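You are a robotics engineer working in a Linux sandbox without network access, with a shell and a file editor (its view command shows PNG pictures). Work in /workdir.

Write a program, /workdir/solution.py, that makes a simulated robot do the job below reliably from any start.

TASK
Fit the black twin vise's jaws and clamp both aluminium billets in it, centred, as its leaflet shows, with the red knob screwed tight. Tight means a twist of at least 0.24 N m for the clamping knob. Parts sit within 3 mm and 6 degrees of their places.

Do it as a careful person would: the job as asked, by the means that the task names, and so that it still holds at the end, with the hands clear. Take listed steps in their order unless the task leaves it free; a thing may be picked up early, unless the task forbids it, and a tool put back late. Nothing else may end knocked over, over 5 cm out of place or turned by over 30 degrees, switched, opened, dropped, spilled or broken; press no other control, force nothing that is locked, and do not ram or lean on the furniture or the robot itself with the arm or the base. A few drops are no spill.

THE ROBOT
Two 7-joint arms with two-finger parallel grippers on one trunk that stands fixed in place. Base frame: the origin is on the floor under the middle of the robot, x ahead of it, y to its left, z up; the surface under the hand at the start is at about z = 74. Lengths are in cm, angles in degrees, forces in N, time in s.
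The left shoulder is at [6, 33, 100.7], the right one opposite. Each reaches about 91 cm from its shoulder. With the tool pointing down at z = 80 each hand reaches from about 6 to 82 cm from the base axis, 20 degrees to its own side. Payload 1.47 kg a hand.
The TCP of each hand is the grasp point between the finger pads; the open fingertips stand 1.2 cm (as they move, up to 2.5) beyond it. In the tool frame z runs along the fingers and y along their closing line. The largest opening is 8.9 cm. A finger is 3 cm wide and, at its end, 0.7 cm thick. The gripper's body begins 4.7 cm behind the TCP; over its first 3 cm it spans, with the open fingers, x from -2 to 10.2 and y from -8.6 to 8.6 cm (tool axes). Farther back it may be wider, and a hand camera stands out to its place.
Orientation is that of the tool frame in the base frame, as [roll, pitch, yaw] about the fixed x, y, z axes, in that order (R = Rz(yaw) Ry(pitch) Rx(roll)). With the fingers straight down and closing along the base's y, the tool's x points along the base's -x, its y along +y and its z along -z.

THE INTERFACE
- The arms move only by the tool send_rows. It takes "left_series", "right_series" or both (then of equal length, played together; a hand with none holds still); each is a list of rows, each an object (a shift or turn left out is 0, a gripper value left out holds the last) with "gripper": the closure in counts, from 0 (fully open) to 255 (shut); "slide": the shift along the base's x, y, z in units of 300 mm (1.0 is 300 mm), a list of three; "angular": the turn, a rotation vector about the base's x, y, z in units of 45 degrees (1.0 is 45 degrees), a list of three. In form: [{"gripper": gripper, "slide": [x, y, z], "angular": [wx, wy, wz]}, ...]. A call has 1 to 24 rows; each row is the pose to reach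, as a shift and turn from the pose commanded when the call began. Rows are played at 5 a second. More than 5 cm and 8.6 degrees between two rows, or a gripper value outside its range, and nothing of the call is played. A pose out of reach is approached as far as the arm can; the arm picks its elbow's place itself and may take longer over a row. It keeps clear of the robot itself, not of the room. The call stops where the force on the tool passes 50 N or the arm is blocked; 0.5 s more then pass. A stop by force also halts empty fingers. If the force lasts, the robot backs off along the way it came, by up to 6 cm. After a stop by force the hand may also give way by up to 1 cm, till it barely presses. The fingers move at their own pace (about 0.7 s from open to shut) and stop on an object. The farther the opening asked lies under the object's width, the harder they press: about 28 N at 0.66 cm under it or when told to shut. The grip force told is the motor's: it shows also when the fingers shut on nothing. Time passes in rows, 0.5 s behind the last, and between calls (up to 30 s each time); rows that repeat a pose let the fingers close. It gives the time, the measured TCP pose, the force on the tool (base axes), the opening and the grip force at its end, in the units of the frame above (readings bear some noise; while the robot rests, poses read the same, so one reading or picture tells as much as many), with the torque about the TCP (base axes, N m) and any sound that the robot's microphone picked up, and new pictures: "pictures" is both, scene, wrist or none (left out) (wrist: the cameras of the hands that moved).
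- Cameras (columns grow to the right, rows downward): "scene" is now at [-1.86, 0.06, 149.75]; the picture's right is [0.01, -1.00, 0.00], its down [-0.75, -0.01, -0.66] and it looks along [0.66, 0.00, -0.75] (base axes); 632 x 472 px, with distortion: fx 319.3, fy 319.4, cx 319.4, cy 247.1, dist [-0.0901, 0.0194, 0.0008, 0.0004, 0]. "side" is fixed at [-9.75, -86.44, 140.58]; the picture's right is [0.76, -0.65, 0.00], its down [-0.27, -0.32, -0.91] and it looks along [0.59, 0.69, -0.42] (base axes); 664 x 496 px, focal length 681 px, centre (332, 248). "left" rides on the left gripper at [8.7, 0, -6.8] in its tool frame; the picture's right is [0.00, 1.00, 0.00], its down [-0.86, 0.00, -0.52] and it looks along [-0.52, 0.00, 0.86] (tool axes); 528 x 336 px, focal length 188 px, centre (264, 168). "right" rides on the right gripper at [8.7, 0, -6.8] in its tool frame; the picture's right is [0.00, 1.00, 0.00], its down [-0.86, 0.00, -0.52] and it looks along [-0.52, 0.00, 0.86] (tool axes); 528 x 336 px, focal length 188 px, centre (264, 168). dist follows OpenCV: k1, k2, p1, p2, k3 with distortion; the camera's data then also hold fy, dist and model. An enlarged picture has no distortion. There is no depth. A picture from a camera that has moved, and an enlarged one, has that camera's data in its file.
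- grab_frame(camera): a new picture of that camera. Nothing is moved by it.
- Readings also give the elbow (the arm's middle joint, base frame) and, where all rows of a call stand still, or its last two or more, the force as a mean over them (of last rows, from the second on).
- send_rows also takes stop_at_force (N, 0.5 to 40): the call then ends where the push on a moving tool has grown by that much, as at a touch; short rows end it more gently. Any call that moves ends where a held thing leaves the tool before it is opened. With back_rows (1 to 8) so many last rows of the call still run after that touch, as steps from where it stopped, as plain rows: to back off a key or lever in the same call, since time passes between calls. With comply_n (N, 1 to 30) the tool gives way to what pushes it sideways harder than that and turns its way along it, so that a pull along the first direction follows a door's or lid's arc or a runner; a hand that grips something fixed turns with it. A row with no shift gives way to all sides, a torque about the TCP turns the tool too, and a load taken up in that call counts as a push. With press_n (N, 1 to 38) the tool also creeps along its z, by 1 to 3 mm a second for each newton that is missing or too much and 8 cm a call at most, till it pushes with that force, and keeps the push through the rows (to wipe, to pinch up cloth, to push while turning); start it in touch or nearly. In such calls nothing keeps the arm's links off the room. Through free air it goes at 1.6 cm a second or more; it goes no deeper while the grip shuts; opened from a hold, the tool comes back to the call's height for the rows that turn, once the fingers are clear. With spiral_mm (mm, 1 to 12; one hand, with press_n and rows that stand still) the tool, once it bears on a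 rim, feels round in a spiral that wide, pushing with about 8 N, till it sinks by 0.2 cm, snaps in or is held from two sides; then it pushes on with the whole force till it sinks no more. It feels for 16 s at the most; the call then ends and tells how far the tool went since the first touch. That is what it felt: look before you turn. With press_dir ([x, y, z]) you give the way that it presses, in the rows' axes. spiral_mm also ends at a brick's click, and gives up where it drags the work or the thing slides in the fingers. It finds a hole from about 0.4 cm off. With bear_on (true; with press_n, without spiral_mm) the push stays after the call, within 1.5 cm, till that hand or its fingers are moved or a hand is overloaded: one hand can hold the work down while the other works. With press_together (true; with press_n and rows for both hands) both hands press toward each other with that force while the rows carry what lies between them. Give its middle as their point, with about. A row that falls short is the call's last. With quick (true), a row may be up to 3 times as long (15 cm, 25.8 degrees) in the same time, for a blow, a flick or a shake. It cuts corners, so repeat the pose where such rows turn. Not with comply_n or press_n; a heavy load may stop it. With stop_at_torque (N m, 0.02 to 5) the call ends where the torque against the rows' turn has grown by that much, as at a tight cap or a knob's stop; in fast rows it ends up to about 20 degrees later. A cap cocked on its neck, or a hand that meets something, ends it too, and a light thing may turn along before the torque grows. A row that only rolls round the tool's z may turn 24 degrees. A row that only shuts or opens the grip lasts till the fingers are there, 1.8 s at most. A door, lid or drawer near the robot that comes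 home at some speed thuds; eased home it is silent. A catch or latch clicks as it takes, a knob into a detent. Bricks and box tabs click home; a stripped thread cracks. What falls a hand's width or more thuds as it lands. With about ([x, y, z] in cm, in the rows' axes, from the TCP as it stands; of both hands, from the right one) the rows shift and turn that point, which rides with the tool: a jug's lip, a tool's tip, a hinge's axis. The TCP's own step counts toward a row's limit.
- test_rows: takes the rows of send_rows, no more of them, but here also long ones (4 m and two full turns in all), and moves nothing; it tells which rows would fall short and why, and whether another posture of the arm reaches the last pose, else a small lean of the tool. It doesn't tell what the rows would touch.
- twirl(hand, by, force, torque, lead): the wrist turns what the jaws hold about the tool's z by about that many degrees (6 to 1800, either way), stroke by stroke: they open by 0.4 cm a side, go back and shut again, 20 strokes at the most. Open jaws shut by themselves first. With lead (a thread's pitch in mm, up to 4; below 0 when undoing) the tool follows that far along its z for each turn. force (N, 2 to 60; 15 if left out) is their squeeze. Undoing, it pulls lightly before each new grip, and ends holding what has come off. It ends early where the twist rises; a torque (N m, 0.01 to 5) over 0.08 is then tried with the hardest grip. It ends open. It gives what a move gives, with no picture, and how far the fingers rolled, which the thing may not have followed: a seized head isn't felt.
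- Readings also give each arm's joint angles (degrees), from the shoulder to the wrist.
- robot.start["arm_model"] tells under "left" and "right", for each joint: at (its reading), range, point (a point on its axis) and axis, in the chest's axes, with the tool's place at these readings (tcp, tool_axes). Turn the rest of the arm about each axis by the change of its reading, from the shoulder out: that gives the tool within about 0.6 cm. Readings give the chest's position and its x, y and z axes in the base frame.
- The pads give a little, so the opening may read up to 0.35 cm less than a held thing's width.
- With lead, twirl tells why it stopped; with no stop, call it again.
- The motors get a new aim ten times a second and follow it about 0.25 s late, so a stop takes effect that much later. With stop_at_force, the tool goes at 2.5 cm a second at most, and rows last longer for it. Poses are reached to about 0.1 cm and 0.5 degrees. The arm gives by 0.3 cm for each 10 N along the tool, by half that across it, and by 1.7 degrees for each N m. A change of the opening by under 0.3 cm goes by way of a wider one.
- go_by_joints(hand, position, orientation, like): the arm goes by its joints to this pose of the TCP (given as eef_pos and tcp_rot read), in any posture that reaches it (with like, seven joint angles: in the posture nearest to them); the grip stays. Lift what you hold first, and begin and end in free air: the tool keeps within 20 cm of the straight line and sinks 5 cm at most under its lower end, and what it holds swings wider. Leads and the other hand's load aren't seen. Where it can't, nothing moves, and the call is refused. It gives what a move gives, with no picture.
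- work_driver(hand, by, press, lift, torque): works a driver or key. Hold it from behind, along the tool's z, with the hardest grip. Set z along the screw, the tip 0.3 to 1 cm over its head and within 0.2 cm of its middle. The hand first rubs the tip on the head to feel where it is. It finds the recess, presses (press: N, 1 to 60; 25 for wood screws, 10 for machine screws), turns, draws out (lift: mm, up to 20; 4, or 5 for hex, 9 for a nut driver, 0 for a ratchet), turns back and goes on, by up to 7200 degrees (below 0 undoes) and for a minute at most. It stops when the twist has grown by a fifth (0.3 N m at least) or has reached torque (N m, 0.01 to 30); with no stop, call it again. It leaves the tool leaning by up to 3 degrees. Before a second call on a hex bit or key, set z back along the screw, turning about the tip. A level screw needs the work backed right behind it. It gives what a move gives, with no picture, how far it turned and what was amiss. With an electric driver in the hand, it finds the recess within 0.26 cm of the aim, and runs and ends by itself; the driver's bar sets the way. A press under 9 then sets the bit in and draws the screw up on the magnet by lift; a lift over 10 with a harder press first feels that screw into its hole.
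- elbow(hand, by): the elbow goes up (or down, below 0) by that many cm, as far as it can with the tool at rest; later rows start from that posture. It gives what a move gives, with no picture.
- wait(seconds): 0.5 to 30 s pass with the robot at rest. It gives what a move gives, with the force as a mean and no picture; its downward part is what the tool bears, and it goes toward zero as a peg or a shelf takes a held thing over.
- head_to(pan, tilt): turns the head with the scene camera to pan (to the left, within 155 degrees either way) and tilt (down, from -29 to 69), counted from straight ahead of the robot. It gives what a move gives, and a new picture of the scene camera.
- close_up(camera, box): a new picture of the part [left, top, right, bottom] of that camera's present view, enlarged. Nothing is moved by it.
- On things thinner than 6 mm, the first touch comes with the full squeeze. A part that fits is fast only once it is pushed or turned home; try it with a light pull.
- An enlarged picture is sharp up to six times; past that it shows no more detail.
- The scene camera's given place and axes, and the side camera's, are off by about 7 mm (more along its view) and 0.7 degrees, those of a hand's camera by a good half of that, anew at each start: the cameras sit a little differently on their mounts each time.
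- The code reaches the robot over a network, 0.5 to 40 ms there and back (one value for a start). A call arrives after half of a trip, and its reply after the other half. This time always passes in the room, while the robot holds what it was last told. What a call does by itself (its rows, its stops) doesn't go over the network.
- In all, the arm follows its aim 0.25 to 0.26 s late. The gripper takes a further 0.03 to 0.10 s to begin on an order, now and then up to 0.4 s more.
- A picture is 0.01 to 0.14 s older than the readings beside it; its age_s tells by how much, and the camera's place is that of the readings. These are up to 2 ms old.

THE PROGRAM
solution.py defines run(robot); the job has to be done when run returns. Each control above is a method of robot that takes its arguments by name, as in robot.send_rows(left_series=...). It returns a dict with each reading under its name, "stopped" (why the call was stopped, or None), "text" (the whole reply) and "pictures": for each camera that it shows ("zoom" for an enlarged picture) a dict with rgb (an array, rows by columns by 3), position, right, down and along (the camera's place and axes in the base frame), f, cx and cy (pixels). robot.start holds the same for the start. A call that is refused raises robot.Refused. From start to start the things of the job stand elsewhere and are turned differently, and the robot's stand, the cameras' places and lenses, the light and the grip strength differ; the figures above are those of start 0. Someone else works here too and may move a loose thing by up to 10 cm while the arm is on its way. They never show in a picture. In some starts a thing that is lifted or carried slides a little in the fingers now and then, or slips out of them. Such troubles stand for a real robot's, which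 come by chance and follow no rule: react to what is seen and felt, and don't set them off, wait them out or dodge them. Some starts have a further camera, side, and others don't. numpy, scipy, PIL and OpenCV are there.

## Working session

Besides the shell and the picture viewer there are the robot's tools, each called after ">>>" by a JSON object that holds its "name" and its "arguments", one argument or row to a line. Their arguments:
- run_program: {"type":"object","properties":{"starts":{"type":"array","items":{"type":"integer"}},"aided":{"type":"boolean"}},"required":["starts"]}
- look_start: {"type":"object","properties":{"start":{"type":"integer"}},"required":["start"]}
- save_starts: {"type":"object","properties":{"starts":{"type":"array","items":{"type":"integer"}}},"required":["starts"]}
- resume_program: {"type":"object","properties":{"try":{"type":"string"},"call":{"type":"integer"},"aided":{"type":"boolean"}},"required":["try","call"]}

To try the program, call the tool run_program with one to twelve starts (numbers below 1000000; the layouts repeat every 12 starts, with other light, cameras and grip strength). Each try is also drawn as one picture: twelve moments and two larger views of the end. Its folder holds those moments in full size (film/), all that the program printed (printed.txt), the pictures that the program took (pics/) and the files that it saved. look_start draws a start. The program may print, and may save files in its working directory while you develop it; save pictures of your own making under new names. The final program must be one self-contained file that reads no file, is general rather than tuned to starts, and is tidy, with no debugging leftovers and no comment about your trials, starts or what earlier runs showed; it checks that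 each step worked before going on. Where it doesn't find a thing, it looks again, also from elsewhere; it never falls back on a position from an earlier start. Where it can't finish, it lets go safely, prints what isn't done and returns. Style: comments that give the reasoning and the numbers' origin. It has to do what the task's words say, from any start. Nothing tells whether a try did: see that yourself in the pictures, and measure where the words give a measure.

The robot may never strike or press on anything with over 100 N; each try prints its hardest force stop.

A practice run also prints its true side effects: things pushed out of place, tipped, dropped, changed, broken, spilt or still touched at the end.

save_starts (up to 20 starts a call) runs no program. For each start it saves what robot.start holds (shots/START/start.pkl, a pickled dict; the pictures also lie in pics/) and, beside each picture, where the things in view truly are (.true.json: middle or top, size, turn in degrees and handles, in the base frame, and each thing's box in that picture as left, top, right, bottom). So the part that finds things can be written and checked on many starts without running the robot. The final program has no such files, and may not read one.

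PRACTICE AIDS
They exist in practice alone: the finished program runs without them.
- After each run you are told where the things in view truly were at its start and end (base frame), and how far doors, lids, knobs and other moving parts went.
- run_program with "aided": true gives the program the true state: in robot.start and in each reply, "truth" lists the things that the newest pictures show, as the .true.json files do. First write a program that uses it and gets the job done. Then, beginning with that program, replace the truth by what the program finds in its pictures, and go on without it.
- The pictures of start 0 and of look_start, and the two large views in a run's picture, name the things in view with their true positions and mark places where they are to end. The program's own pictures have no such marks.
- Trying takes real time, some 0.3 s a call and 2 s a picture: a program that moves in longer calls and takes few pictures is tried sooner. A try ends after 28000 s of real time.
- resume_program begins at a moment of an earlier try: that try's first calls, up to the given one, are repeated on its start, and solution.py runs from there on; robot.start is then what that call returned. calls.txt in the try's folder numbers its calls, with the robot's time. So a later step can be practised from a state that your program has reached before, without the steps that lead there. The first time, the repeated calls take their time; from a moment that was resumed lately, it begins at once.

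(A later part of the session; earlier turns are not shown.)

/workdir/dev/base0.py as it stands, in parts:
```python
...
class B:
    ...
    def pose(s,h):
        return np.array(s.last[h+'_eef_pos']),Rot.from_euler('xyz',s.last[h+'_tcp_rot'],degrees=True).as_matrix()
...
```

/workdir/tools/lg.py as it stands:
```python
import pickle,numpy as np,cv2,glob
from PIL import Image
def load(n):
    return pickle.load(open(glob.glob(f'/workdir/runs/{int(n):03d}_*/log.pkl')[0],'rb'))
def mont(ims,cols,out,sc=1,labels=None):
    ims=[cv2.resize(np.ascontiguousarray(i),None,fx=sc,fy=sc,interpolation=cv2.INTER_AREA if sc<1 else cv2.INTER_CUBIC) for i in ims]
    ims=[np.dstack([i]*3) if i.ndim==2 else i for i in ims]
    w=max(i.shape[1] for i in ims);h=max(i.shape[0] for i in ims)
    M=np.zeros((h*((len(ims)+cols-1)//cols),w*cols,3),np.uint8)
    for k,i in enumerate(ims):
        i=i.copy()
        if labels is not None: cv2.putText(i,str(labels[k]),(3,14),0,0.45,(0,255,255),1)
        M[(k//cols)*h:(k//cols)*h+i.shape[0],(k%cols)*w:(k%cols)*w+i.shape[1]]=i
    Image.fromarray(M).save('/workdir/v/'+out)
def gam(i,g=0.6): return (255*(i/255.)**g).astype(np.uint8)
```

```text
left t 39.9 err [-0.13  0.01  0.01] [ 0.06 -0.08  0.2 ] [-41.9, -22.4, 5.5, 125.3, 2.2, 76.9, -2.0] [-0.9, 0.5, -0.4]
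right t 41.8 err [ 0.08  0.11 -0.31] [0.09 0.3  0.33] [30.9, -9.6, -35.9, 127.1, -5.4, 41.2, -2.4] [0.6, 0.1, 0.3]
right t 43.5 err [0.11 0.05 0.59] [ 0.09 -0.1  -0.36] [31.2, 26.7, -28.4, 87.4, 12.7, 44.1, 1.3] [1.0, 0.1, 0.4]
right t 45.2 err [ 0.07 -0.1  -0.42] [ 0.27 -0.3   0.13] [44.2, -5.4, -30.4, 126.3, -14.4, 34.3, 23.3] [-0.7, -0.4, 0.0]
right t 51.4 err [-0.06 -0.22  0.04] [ 0.26  0.03 -0.  ] [32.2, 29.5, -8.3, 87.7, 5.5, 53.0, -153.4] [-0.2, -0.1, -0.5]
right t 54.4 err [-0.21  0.15  0.07] [-0.3  -0.1   0.08] [43.2, 30.3, -22.4, 84.1, 11.6, 68.0, -71.7] [0.4, 0.1, 1.3]
right t 57.1 err [ 0.07 -0.19 -0.03] [-0.   -0.    0.18] [55.7, 23.5, -32.6, 108.8, 22.5, 32.7, -15.6] [1.2, -0.3, -0.3]
right t 61.0 err [0.08 0.2  0.09] [-0.11 -0.   -0.1 ] [64.8, 39.2, -52.2, 87.9, 36.0, 59.6, 89.7] [-0.6, -0.1, -1.1]
right t 64.5 err [ 0.17 -0.05  0.07] [ 0.44 -0.07 -0.  ] [48.9, -54.0, -54.3, 120.9, -40.9, 95.9, 39.4] [-0.1, -0.1, -0.7]

start 7: the program ran to its end; ended at 65 s after 59 calls; force stops 0; side effects: none; picture: runs/007_start7/film.png
truly, at the start (base frame, cm): fixed jaw middle [59.5, 12.1, 75.1], turned -76.0 degrees; sliding jaw middle [64.7, 20.8, 75.1], turned -73.0 degrees; aluminium billet middle [74.1, 13.2, 75.7], turned -7.0 degrees; fixed jaw middle [52.2, -16.2, 75.1], turned 76.0 degrees; sliding jaw middle [77.3, -20.4, 75.1], turned 108.0 degrees; aluminium billet middle [79.6, -10.7, 75.7], turned 29.0 degrees; brass wedge middle [75.8, 23.1, 75.6], turned -92.0 degrees; clamping knob middle [67.1, -23.5, 75.8], turned -81.0 degrees; twist drill middle [64.9, 31.0, 79.2], turned -90.0 degrees; gold collet middle [64.9, 37.0, 76.0], turned -90.0 degrees; ruby stylus middle [71.1, 31.0, 78.6], turned -90.0 degrees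; collet nut middle [71.1, 36.8, 77.1], turned -90.0 degrees
truly, at the end (base frame, cm): fixed jaw middle [59.5, 12.1, 75.1], turned -76.0 degrees; sliding jaw middle [64.7, 20.8, 75.1], turned -73.0 degrees; aluminium billet middle [74.1, 13.2, 75.7], turned -7.0 degrees; fixed jaw middle [52.2, -16.2, 75.1], turned 76.0 degrees; sliding jaw middle [77.3, -20.4, 75.1], turned 108.0 degrees; aluminium billet middle [79.6, -10.7, 75.7], turned 29.0 degrees; brass wedge middle [75.8, 23.1, 75.6], turned -92.0 degrees; clamping knob middle [67.1, -23.5, 75.8], turned -81.0 degrees; collet chuck middle [67.5, 69.5, 80.9], turned -50.0 degrees; gold collet middle [64.9, 37.0, 76.0], turned -90.0 degrees
left t 6.5 err [-0.08 -0.04  0.06] [-0.16 -0.12  0.2 ] [-19.7, -22.8, -12.8, 125.0, -4.8, 77.3, 4.8] [-0.3, 0.3, 0.9]
right t 13.0 err [-0.03 -0.01 -0.05] [-0.08  0.06 -0.3 ] [-7.1, -24.2, -22.8, 124.9, -9.5, 77.9, 9.2] [1.7, 0.2, -1.3]
left t 16.1 err [ 0.09  0.15 -0.31] [0.19 0.1  0.27] [-3.7, -7.8, -2.6, 127.3, 2.4, 40.7, -7.6] [0.3, 0.2, 0.2]
left t 17.8 err [ 0.08 -0.18  0.3 ] [ 0.   0.1 -0.4] [6.2, 24.3, 2.8, 87.7, -6.7, 43.5, 12.0] [0.3, 0.5, 0.6]
left t 19.5 err [-0.17  0.12  0.02] [-0.09 -0.2   0.06] [9.1, -5.3, 4.1, 126.4, -9.1, 34.7, 19.8] [0.4, 1.2, 0.3]
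left t 23.7 err [ 0.12 -0.1  -0.23] [ 0.07 -0.03  0.13] [29.6, 36.2, 0.8, 77.1, -0.7, 56.7, 150.5] [0.0, -0.3, -0.8]
left t 26.8 err [-0.1   0.1   0.24] [ 0.16  0.11 -0.36] [20.1, 35.8, 14.6, 73.8, -9.0, 71.7, 69.5] [0.1, 0.4, -0.4]
left t 29.5 err [ 0.11 -0.05 -0.05] [-0.11  0.18  0.57] [6.5, 27.9, 26.8, 101.1, -20.5, 35.0, 13.8] [-0.7, -0.4, 0.3]
left t 33.3 err [-0.07  0.03 -0.07] [-0.06  0.09 -0.64] [-1.0, 41.8, 44.9, 79.8, -32.9, 61.0, -93.0] [-0.2, 0.1, -1.0]
left t 38.6 err [0.   0.04 0.03] [-0.3  -0.09  0.3 ] [-62.3, -23.9, 22.1, 124.6, 9.3, 78.0, -8.6] [0.2, 0.2, -0.3]
right t 41.3 err [-0.07 -0.25 -0.16] [0.28 0.1  0.  ] [8.9, -8.4, -15.2, 127.3, 0.5, 41.1, -6.9] [0.3, -0.6, 0.1]
right t 43.2 err [0.06 0.24 0.09] [-0.09 -0.    0.06] [15.7, 24.5, -8.7, 88.2, -0.1, 42.7, 8.5] [-0.8, -0.6, -0.4]
right t 45.4 err [ 0.17 -0.07  0.  ] [ 0.  -0.1  0. ] [21.4, -4.7, -8.0, 125.6, -11.0, 35.0, 20.9] [1.4, -1.0, 0.1]
right t 51.6 err [-0.13  0.03  0.05] [0.17 0.14 0.08] [16.7, 30.0, 11.6, 87.2, -7.0, 53.5, -145.9] [-0.4, 0.1, -0.3]
right t 54.7 err [0.05 0.08 0.07] [-0.1  -0.    0.08] [28.6, 29.0, -3.5, 83.7, 1.7, 67.4, -66.1] [-0.3, -1.1, 0.8]
right t 57.4 err [-0.07 -0.05  0.09] [ 0.25  0.34 -0.08] [37.3, 20.3, -12.3, 109.4, 8.4, 31.1, -5.7] [-0.5, -0.2, 0.2]
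right t 61.0 err [ 0.05 -0.03 -0.08] [-0.23  0.18  0.01] [51.2, 31.7, -32.2, 89.5, 20.2, 54.5, 97.9] [-0.5, -0.4, 0.1]
right t 64.5 err [-0.04  0.08 -0.02] [ 0.44 -0.06  0.2 ] [34.4, -41.4, -50.3, 123.1, -30.2, 86.7, 29.0] [-1.2, -0.3, 1.0]

start 8: the program ran to its end; ended at 65 s after 59 calls; force stops 0; side effects: none; picture: runs/007_start8/film.png
truly, at the start (base frame, cm): fixed jaw middle [61.8, 12.8, 75.1], turned -67.0 degrees; sliding jaw middle [67.5, 24.3, 75.1], turned -130.0 degrees; aluminium billet middle [75.3, 14.2, 75.7], turned -28.0 degrees; fixed jaw middle [67.4, -21.5, 75.1], turned 97.0 degrees; sliding jaw middle [58.3, -15.1, 75.1], turned 87.0 degrees; aluminium billet middle [77.6, -21.6, 75.7], turned 23.0 degrees; brass wedge middle [76.8, 21.8, 75.6], turned -86.0 degrees; clamping knob middle [86.6, -24.6, 75.8], turned -98.0 degrees; twist drill middle [64.9, 31.0, 79.2], turned -90.0 degrees; gold collet middle [64.9, 37.0, 76.0], turned -90.0 degrees
truly, at the end (base frame, cm): fixed jaw middle [61.8, 12.8, 75.1], turned -67.0 degrees; sliding jaw middle [67.5, 24.3, 75.1], turned -130.0 degrees; aluminium billet middle [75.3, 14.2, 75.7], turned -28.0 degrees; fixed jaw middle [67.4, -21.5, 75.1], turned 97.0 degrees; sliding jaw middle [58.3, -15.1, 75.1], turned 87.0 degrees; aluminium billet middle [77.6, -21.6, 75.7], turned 23.0 degrees; brass wedge middle [76.8, 21.8, 75.6], turned -86.0 degrees; clamping knob middle [86.6, -24.6, 75.8], turned -98.0 degrees; collet chuck middle [67.5, 69.5, 80.9], turned -50.0 degrees; gold collet middle [64.9, 37.0, 76.0], turned -90.0 degrees
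left t 6.5 err [ 0.03  0.07 -0.03] [-0.25  0.19  0.2 ] [13.8, -29.3, -38.7, 124.0, -17.9, 80.4, 17.3] [0.0, 0.3, -0.1]
right t 12.9 err [-0.04 -0.07  0.04] [-0.17 -0.25 -0.2 ] [9.8, -28.6, -35.7, 124.5, -16.5, 79.5, 15.7] [-0.5, 0.9, -0.3]
left t 16.2 err [-0.1  -0.09 -0.05] [ 0.  -0.2  0.1] [34.6, -11.1, -39.2, 127.6, -8.0, 41.1, 0.0] [-0.4, 0.5, -0.4]
left t 17.9 err [0.17 0.09 0.04] [-0.09  0.1  -0.04] [33.1, 27.7, -31.2, 87.5, 15.4, 44.1, -0.8] [-0.4, -0.3, 1.5]
left t 19.6 err [-0.13 -0.11 -0.16] [ 0.27 -0.3  -0.07] [48.5, -6.1, -34.1, 126.2, -16.6, 35.2, 25.2] [0.7, 0.7, -0.5]
left t 24.6 err [-0.02  0.15  0.21] [-0.11  0.09 -0.1 ] [53.8, 40.3, -34.8, 76.7, 25.8, 60.3, 136.2] [0.8, 0.0, 1.5]
left t 27.6 err [0.11 0.01 0.08] [-0.3  -0.09  0.14] [44.4, 36.9, -21.3, 73.6, 13.5, 71.7, 57.9] [0.5, 0.5, -0.1]
left t 31.1 err [-0.08 -0.11 -0.05] [-0.18 -0.13  0.01] [38.3, 25.2, -8.9, 102.3, 6.7, 32.8, -4.2] [-0.6, 0.7, 0.7]
left t 35.0 err [ 0.03 -0.03 -0.01] [-0.01 -0.13 -0.44] [22.6, 33.9, 10.2, 81.2, -7.0, 55.4, -106.5] [-0.3, 0.3, 0.1]
left t 40.4 err [0.11 0.22 0.03] [-0.16 -0.12  0.7 ] [-15.2, -22.7, -16.6, 124.5, -6.3, 77.3, 6.5] [0.2, -0.3, -0.6]
right t 42.3 err [0.13 0.22 0.16] [-0.19  0.4  -0.07] [29.7, -9.7, -34.3, 126.4, -5.7, 42.1, -1.6] [0.5, -0.1, -0.9]
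right t 44.1 err [-0.14 -0.08  0.02] [ 0.09  0.3  -0.16] [32.5, 26.8, -30.0, 88.4, 14.1, 43.8, 0.1] [-0.1, 0.3, 0.8]
right t 45.6 err [-0.13  0.15  0.01] [ 0.27 -0.7   0.43] [46.6, -6.4, -32.4, 126.6, -15.7, 34.5, 24.3] [-0.2, -0.3, 0.0]
right t 51.7 err [ 0.3  -0.38 -0.33] [ 0.33 -0.38 -0.18] [32.0, 29.9, -8.4, 87.8, 5.5, 52.1, -153.6] [-1.0, 0.5, -0.5]
right t 54.7 err [-0.15  0.06  0.16] [ 0.1   0.3  -0.02] [42.8, 30.4, -22.4, 83.8, 12.1, 68.4, -72.0] [-0.1, -0.3, 0.3]
right t 57.5 err [-0.03 -0.08 -0.09] [-0.42 -0.2  -0.09] [56.5, 23.6, -33.1, 109.1, 21.8, 32.3, -14.5] [0.3, -0.7, 0.8]
right t 61.3 err [0.02 0.06 0.12] [ 0.32 -0.26  0.08] [65.0, 38.6, -52.1, 88.9, 36.1, 58.7, 89.2] [0.6, -0.7, 0.7]
right t 65.0 err [ 0.    0.13 -0.08] [-0.15 -0.38 -0.1 ] [48.2, -54.5, -53.6, 122.0, -41.4, 95.5, 40.0] [0.0, 0.6, -0.4]

start 9: the program ran to its end; ended at 66 s after 58 calls; force stops 0; side effects: none; picture: runs/007_start9/film.png
truly, at the start (base frame, cm): fixed jaw middle [57.9, 5.1, 75.1], turned -112.0 degrees; sliding jaw middle [60.3, 19.0, 75.1], turned -94.0 degrees; aluminium billet middle [77.5, 15.0, 75.7], turned 21.0 degrees; fixed jaw middle [58.1, -14.7, 75.1], turned 121.0 degrees; sliding jaw middle [64.7, -26.6, 75.1], turned 111.0 degrees; aluminium billet middle [77.8, -22.1, 75.7], turned -1.0 degrees; brass wedge middle [64.4, 12.2, 75.6], turned -106.0 degrees; clamping knob middle [76.3, -30.6, 75.8], turned -126.0 degrees
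truly, at the end (base frame, cm): fixed jaw middle [57.9, 5.1, 75.1], turned -112.0 degrees; sliding jaw middle [60.3, 19.0, 75.1], turned -94.0 degrees; aluminium billet middle [77.5, 15.0, 75.7], turned 21.0 degrees; fixed jaw middle [58.1, -14.7, 75.1], turned 121.0 degrees; sliding jaw middle [64.7, -26.6, 75.1], turned 111.0 degrees; aluminium billet middle [77.8, -22.1, 75.7], turned -1.0 degrees; brass wedge middle [64.4, 12.2, 75.6], turned -106.0 degrees; clamping knob middle [76.3, -30.6, 75.8], turned -126.0 degrees; collet chuck middle [67.5, 69.5, 80.9], turned -50.0 degrees; gold collet middle [64.9, 37.0, 76.0], turned -90.0 degrees; twist drill middle [64.9, 31.0, 79.2], turned -90.0 degrees
left t 6.6 err [-0.04  0.11 -0.07] [0.08 0.06 0.  ] [-4.6, -24.7, -24.9, 124.9, -10.4, 77.9, 9.7] [-0.2, -0.5, 0.6]
right t 10.9 err [-0.12  0.    0.09] [ 0.08 -0.06  0.3 ] [-17.6, -23.0, -14.4, 124.9, -5.7, 77.5, 4.9] [0.6, 0.1, -0.3]
left t 14.2 err [ 0.03 -0.05 -0.08] [-0.38  0.2   0.36] [11.5, -8.5, -17.3, 127.1, -0.4, 41.2, -5.4] [-0.2, -0.9, 0.6]
left t 16.7 err [-0.15  0.18 -0.02] [ 0.18 -0.   -0.22] [19.5, 24.3, -13.7, 89.2, 3.1, 42.3, 6.1] [0.2, -0.3, 0.5]
left t 18.8 err [ 0.37 -0.11  0.13] [ 0.18 -0.   -0.32] [27.1, -4.3, -13.4, 124.9, -11.7, 35.5, 21.3] [0.2, 0.5, -0.4]
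left t 23.8 err [-0.07 -0.06  0.  ] [-0.02  0.14  0.3 ] [39.9, 36.6, -13.7, 77.2, 9.8, 57.5, 145.1] [-0.5, -0.6, -0.5]
left t 26.8 err [-0.1   0.03  0.03] [ 0.    0.   -0.26] [29.6, 35.0, 0.8, 74.3, -0.5, 70.7, 65.1] [-0.9, 0.0, 0.4]
left t 29.6 err [ 0.03 -0.08  0.08] [-0.18 -0.13  0.21] [19.8, 25.4, 11.6, 101.9, -8.6, 33.1, 5.9] [-0.4, -1.7, 0.6]
left t 33.6 err [-0.05  0.09 -0.04] [ 0.27 -0.16  0.07] [7.8, 37.2, 31.1, 80.7, -22.4, 57.8, -97.6] [0.6, -1.0, -0.1]
left t 39.7 err [ 0.24 -0.14 -0.03] [ 0.03 -0.22 -0.  ] [-38.0, -22.0, 2.8, 125.0, 1.2, 76.7, -0.7] [0.0, -0.5, 0.4]
right t 42.4 err [ 0.19 -0.11 -0.06] [ 0.09 -0.2  -0.07] [-1.8, -8.0, -4.6, 127.1, 2.5, 40.8, -8.0] [-0.2, 0.6, -0.3]
right t 44.3 err [-0.08  0.24 -0.28] [-0.09  0.3  -0.04] [7.7, 24.4, 1.2, 88.5, -6.3, 42.8, 12.4] [0.3, 0.2, 0.2]
right t 46.6 err [-0.21 -0.05  0.27] [-0.18 -0.2  -0.18] [10.8, -5.5, 2.6, 126.1, -9.8, 35.2, 20.4] [-0.6, 0.4, 0.2]
right t 52.7 err [ 0.19 -0.02  0.04] [ 0.05 -0.16  0.07] [7.8, 31.8, 23.1, 86.6, -15.0, 54.2, -141.4] [0.7, -0.2, 0.1]
right t 55.7 err [ 0.   -0.01 -0.07] [0.3  0.11 0.28] [18.0, 29.1, 10.0, 84.1, -4.9, 67.2, -62.4] [1.3, 0.3, 0.6]
right t 58.5 err [-0.02 -0.04  0.06] [ 0.29  0.47 -0.05] [25.5, 20.0, 0.3, 109.3, 0.7, 31.0, -0.5] [0.0, -0.3, -0.2]
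right t 62.1 err [-0.04  0.05 -0.08] [-0.25  0.38 -0.28] [42.2, 29.4, -20.4, 89.6, 12.4, 53.5, 102.9] [0.8, -0.3, 0.3]
right t 65.7 err [-0.22 -0.04 -0.06] [ 0.28  0.05 -0.  ] [22.7, -34.1, -44.4, 124.0, -23.0, 82.6, 21.8] [-0.4, 0.7, 0.2]

start 10: the program ran to its end; ended at 64 s after 58 calls; force stops 0; side effects: none; picture: runs/007_start10/film.png
truly, at the start (base frame, cm): fixed jaw middle [59.9, 12.5, 75.1], turned -77.0 degrees; sliding jaw middle [60.5, 22.2, 75.1], turned -63.0 degrees; aluminium billet middle [79.0, 15.7, 75.7], turned -5.0 degrees; fixed jaw middle [55.7, -14.4, 75.1], turned 111.0 degrees; sliding jaw middle [62.9, -29.0, 75.1], turned 124.0 degrees; aluminium billet middle [72.5, -19.4, 75.7], turned -33.0 degrees; brass wedge middle [74.0, 24.9, 75.6], turned -108.0 degrees; clamping knob middle [74.6, -29.9, 75.8], turned -80.0 degrees; twist drill middle [64.9, 31.0, 79.2], turned -90.0 degrees; gold collet middle [64.9, 37.0, 76.0], turned -90.0 degrees; ruby stylus middle [71.1, 31.0, 78.6], turned -90.0 degrees
truly, at the end (base frame, cm): fixed jaw middle [59.9, 12.5, 75.1], turned -77.0 degrees; sliding jaw middle [60.5, 22.2, 75.1], turned -63.0 degrees; aluminium billet middle [79.0, 15.7, 75.7], turned -5.0 degrees; fixed jaw middle [55.7, -14.4, 75.1], turned 111.0 degrees; sliding jaw middle [62.9, -29.0, 75.1], turned 124.0 degrees; aluminium billet middle [72.5, -19.4, 75.7], turned -33.0 degrees; brass wedge middle [74.0, 24.9, 75.6], turned -108.0 degrees; clamping knob middle [74.6, -29.9, 75.8], turned -80.0 degrees; collet chuck middle [67.5, 69.5, 80.9], turned -50.0 degrees; gold collet middle [64.9, 37.0, 76.0], turned -90.0 degrees
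left t 6.5 err [ 0.03 -0.04  0.06] [-0. -0.  0.] [-17.6, -22.7, -14.3, 124.8, -5.6, 77.4, 5.4] [0.3, 0.7, 0.2]
right t 12.9 err [ 0.05  0.09 -0.04] [ 0.06  0.08 -0.  ] [9.5, -28.1, -35.4, 124.4, -16.1, 79.6, 15.4] [-0.2, 0.2, 0.2]
left t 16.0 err [ 0.09 -0.06  0.03] [0.19 0.1  0.07] [-1.8, -8.1, -4.3, 127.0, 2.0, 41.3, -7.5] [0.1, -0.2, -0.2]
left t 17.9 err [-0.05  0.02  0.08] [-0.18  0.2   0.12] [7.4, 24.0, 1.1, 88.5, -5.7, 43.0, 11.8] [0.6, -0.2, 0.3]
left t 19.4 err [-0.22  0.02 -0.16] [-0.18 -0.4   0.11] [10.8, -5.4, 2.5, 126.8, -9.5, 34.1, 20.3] [-0.6, 0.3, -0.3]
left t 23.5 err [ 0.15  0.   -0.01] [-0.11  0.09 -0.2 ] [30.4, 36.1, -0.5, 76.9, 0.5, 57.0, 149.4] [0.3, -0.5, 1.0]
left t 26.4 err [ 0.05 -0.05 -0.01] [-0.19 -0.25  0.04] [21.0, 35.7, 13.2, 74.2, -8.1, 70.7, 69.5] [-0.1, 0.1, -0.8]
left t 29.2 err [-0.05 -0.02  0.05] [ 0.11 -0.18  0.01] [9.5, 26.9, 23.4, 101.7, -17.9, 34.3, 11.7] [-0.6, -0.4, 0.3]
left t 33.0 err [ 0.04 -0.01  0.01] [ 0.2  -0.22 -0.14] [0.1, 41.2, 43.3, 79.7, -32.1, 60.6, -92.9] [-0.1, 0.7, 0.1]
left t 38.3 err [-0.16  0.12  0.02] [ 0.17 -0.25  0.4 ] [-58.1, -23.8, 18.7, 125.2, 7.6, 77.3, -7.1] [-0.6, -0.6, 0.4]
right t 40.2 err [-0.04  0.01  0.07] [-0.09 -0.1   0.07] [27.0, -10.0, -32.1, 127.3, -5.1, 41.3, -2.4] [0.1, -0.4, 0.5]
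right t 42.6 err [ 0.06 -0.19  0.07] [ 0.27 -0.1  -0.27] [30.5, 26.6, -27.7, 88.3, 12.9, 43.3, 0.8] [-0.2, -0.9, 1.0]
right t 44.9 err [-0.08  0.11 -0.21] [-0.18  0.2   0.22] [43.7, -5.4, -29.6, 125.8, -14.6, 35.6, 23.6] [0.3, -0.8, 0.8]
right t 50.5 err [0.11 0.04 0.06] [-0.03  0.15 -0.15] [31.4, 30.1, -7.2, 86.6, 4.6, 53.7, -152.6] [0.1, 1.4, 0.2]
right t 53.5 err [-0.06  0.02  0.1 ] [ 0.1   0.1  -0.02] [42.1, 30.3, -21.4, 83.8, 11.6, 68.2, -71.9] [1.0, -0.6, -0.7]
right t 56.3 err [-0.03 -0.03 -0.06] [-0.25 -0.12  0.08] [53.5, 22.9, -29.9, 109.0, 19.8, 32.1, -13.4] [0.7, 0.7, 1.2]
right t 60.1 err [ 0.08 -0.03  0.11] [ 0.02 -0.19 -0.11] [63.4, 37.7, -49.9, 88.7, 33.9, 58.2, 90.5] [0.7, -0.2, -0.5]
right t 63.7 err [-0.14 -0.05 -0.06] [ 0.22 -0.03 -0.  ] [46.9, -53.0, -53.7, 121.8, -40.1, 94.8, 38.5] [-0.3, 0.0, 0.4]

start 11: the program ran to its end; ended at 63 s after 58 calls; force stops 0; side effects: none; picture: runs/007_start11/film.png
truly, at the start (base frame, cm): fixed jaw middle [54.4, 8.8, 75.1], turned -59.0 degrees; sliding jaw middle [71.5, 24.6, 75.1], turned -81.0 degrees; aluminium billet middle [74.7, 11.3, 75.7], turned 26.0 degrees; fixed jaw middle [58.2, -19.4, 75.1], turned 81.0 degrees; sliding jaw middle [60.9, -27.8, 75.1], turned 80.0 degrees; aluminium billet middle [75.7, -18.3, 75.7], turned -31.0 degrees; brass wedge middle [63.5, 11.9, 75.6], turned -78.0 degrees; clamping knob middle [86.9, -28.6, 75.8], turned -128.0 degrees; twist drill middle [64.9, 31.0, 79.2], turned -90.0 degrees; gold collet middle [64.9, 37.0, 76.0], turned -90.0 degrees; ruby stylus middle [71.1, 31.0, 78.6], turned -90.0 degrees; collet nut middle [71.1, 36.8, 77.1], turned -90.0 degrees
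truly, at the end (base frame, cm): fixed jaw middle [54.4, 8.8, 75.1], turned -59.0 degrees; sliding jaw middle [71.5, 24.6, 75.1], turned -81.0 degrees; aluminium billet middle [74.7, 11.3, 75.7], turned 26.0 degrees; fixed jaw middle [58.2, -19.4, 75.1], turned 81.0 degrees; sliding jaw middle [60.9, -27.8, 75.1], turned 80.0 degrees; aluminium billet middle [75.7, -18.3, 75.7], turned -31.0 degrees; brass wedge middle [63.5, 11.9, 75.6], turned -78.0 degrees; clamping knob middle [86.9, -28.6, 75.8], turned -128.0 degrees; collet chuck middle [67.5, 69.5, 80.9], turned -50.0 degrees; gold collet middle [64.9, 37.0, 76.0], turned -90.0 degrees
left t 6.6 err [-0.02 -0.1  -0.09] [0.08 0.06 0.  ] [-18.9, -22.8, -13.1, 125.2, -5.3, 77.1, 5.1] [0.3, -0.9, 0.3]
right t 10.9 err [0.03 0.04 0.02] [-0.14 -0.02 -0.  ] [-12.9, -23.4, -18.0, 124.9, -7.4, 77.4, 7.0] [-0.3, -0.3, 0.2]
left t 14.9 err [-0.05  0.03  0.07] [ 0.09  0.1  -0.07] [-3.1, -8.3, -3.2, 127.2, 2.4, 41.3, -7.9] [0.6, -0.5, 0.0]
left t 16.8 err [ 0.14 -0.14  0.04] [-0.09  0.1   0.16] [6.7, 24.5, 2.2, 87.9, -6.5, 43.0, 12.5] [0.7, 0.1, 0.1]
left t 18.3 err [ 0.    0.27 -0.18] [-0.09 -0.2   0.16] [9.5, -5.0, 3.6, 126.4, -9.2, 34.4, 19.8] [-0.1, 0.1, -0.7]
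left t 23.2 err [-0.11 -0.12  0.11] [ 0.01  0.28 -0.41] [29.9, 35.9, 0.5, 77.1, -0.2, 57.2, 149.9] [-0.5, 0.6, -0.9]
left t 26.2 err [-0.05 -0.01  0.08] [-0.06  0.08  0.04] [20.4, 35.8, 14.2, 73.9, -8.6, 71.3, 69.7] [-0.4, -0.6, 0.5]
left t 29.0 err [ 0.    0.06 -0.04] [0.07 0.31 0.01] [6.7, 27.7, 26.5, 101.2, -20.0, 35.2, 12.9] [1.2, 0.1, -0.2]
left t 32.8 err [ 0.12 -0.02 -0.01] [-0.25  0.32 -0.24] [-0.6, 42.1, 44.5, 79.1, -32.5, 61.2, -93.1] [-0.4, 0.1, 0.2]
left t 38.2 err [ 0.01  0.07 -0.06] [-0.25 -0.17  0.2 ] [-60.9, -23.8, 21.0, 124.9, 8.8, 77.7, -8.2] [0.7, -0.1, 0.6]
right t 40.1 err [-0.12  0.23 -0.07] [-0.19  0.3   0.33] [3.0, -8.4, -8.8, 127.3, 0.9, 41.4, -6.8] [0.5, -0.1, 0.6]
right t 42.2 err [-0.08 -0.09  0.1 ] [ 0.18 -0.3  -0.02] [11.0, 23.8, -3.3, 89.1, -3.1, 42.1, 10.2] [-0.2, 0.1, 0.3]
right t 43.9 err [ 0.14 -0.2   0.03] [ 0.27 -0.2  -0.07] [15.2, -4.8, -2.1, 125.9, -9.7, 34.7, 20.0] [-0.1, 0.2, 0.4]
right t 50.0 err [ 0.03  0.04 -0.14] [ 0.12 -0.46  0.29] [11.6, 30.6, 18.1, 87.7, -11.6, 52.9, -143.5] [-0.3, 0.0, 0.3]
right t 53.0 err [-0.03  0.02  0.05] [ 0.1  -0.1  -0.42] [21.8, 28.7, 5.2, 84.4, -2.6, 67.0, -63.0] [-0.6, -0.1, 0.3]
right t 55.8 err [ 0.09 -0.01  0.02] [ 0.   -0.22  0.14] [29.8, 20.1, -4.3, 109.5, 2.8, 30.3, -2.1] [-0.2, -0.3, -0.7]
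right t 59.6 err [-0.05 -0.01 -0.09] [ 0.31 -0.16 -0.01] [45.5, 29.5, -24.5, 90.7, 15.3, 52.6, 100.8] [0.7, 0.4, 0.5]
right t 63.2 err [-0.12  0.    0.13] [-0.09 -0.3   0.2 ] [27.7, -37.3, -46.9, 123.7, -26.4, 84.1, 25.0] [0.8, 0.8, -0.3]
```

```bash
cd /workdir
cd tools; cat >> lg.py <<'EOF'
def load2(n,s): return pickle.load(open(f'/workdir/runs/{int(n):03d}_start{s}/log.pkl','rb'))
EOF
cat > t7.py <<'EOF'
from lg import *
ims=[];s2=[]
for s in range(12):
    L=load2(7,s); T=[p for p in L if p['tag']=='tile']
    if s==0: print([(p['f'],p['cx'],p['cy'],p['box']) for p in T],L[0]['f'])
    W=np.zeros((950,1850,3),np.uint8); f=T[0]['f']
    for p in T:
        k=f/p['f']; M=np.array([[k,0,T[0]['cx']-k*p['cx']],[0,k,T[0]['cy']-k*p['cy']]])
        cv2.warpAffine(p['rgb'],M,(1850,950),W,borderMode=cv2.BORDER_TRANSPARENT)
    if s in(4,8,9,11): ims.append(W)
    if s in(8,9): s2+=[p['rgb'] for p in L if p['tag']=='survey']
mont(ims,2,'a.png',.45); mont(s2,3,'b.png',.9)
EOF
python3 t7.py
```

```text
[(1812.5, 918.6, 441.2, [162, 172, 269, 252]), (1812.5, 918.6, -13.7, [162, 250, 269, 330]), (1870.8, 309.6, 443.7, [267, 172, 374, 252]), (1870.8, 309.6, -17.0, [267, 250, 374, 330]), (1814.0, -299.8, 441.3, [372, 172, 479, 252]), (1814.0, -299.8, -13.9, [372, 250, 479, 330])] 319.3
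```

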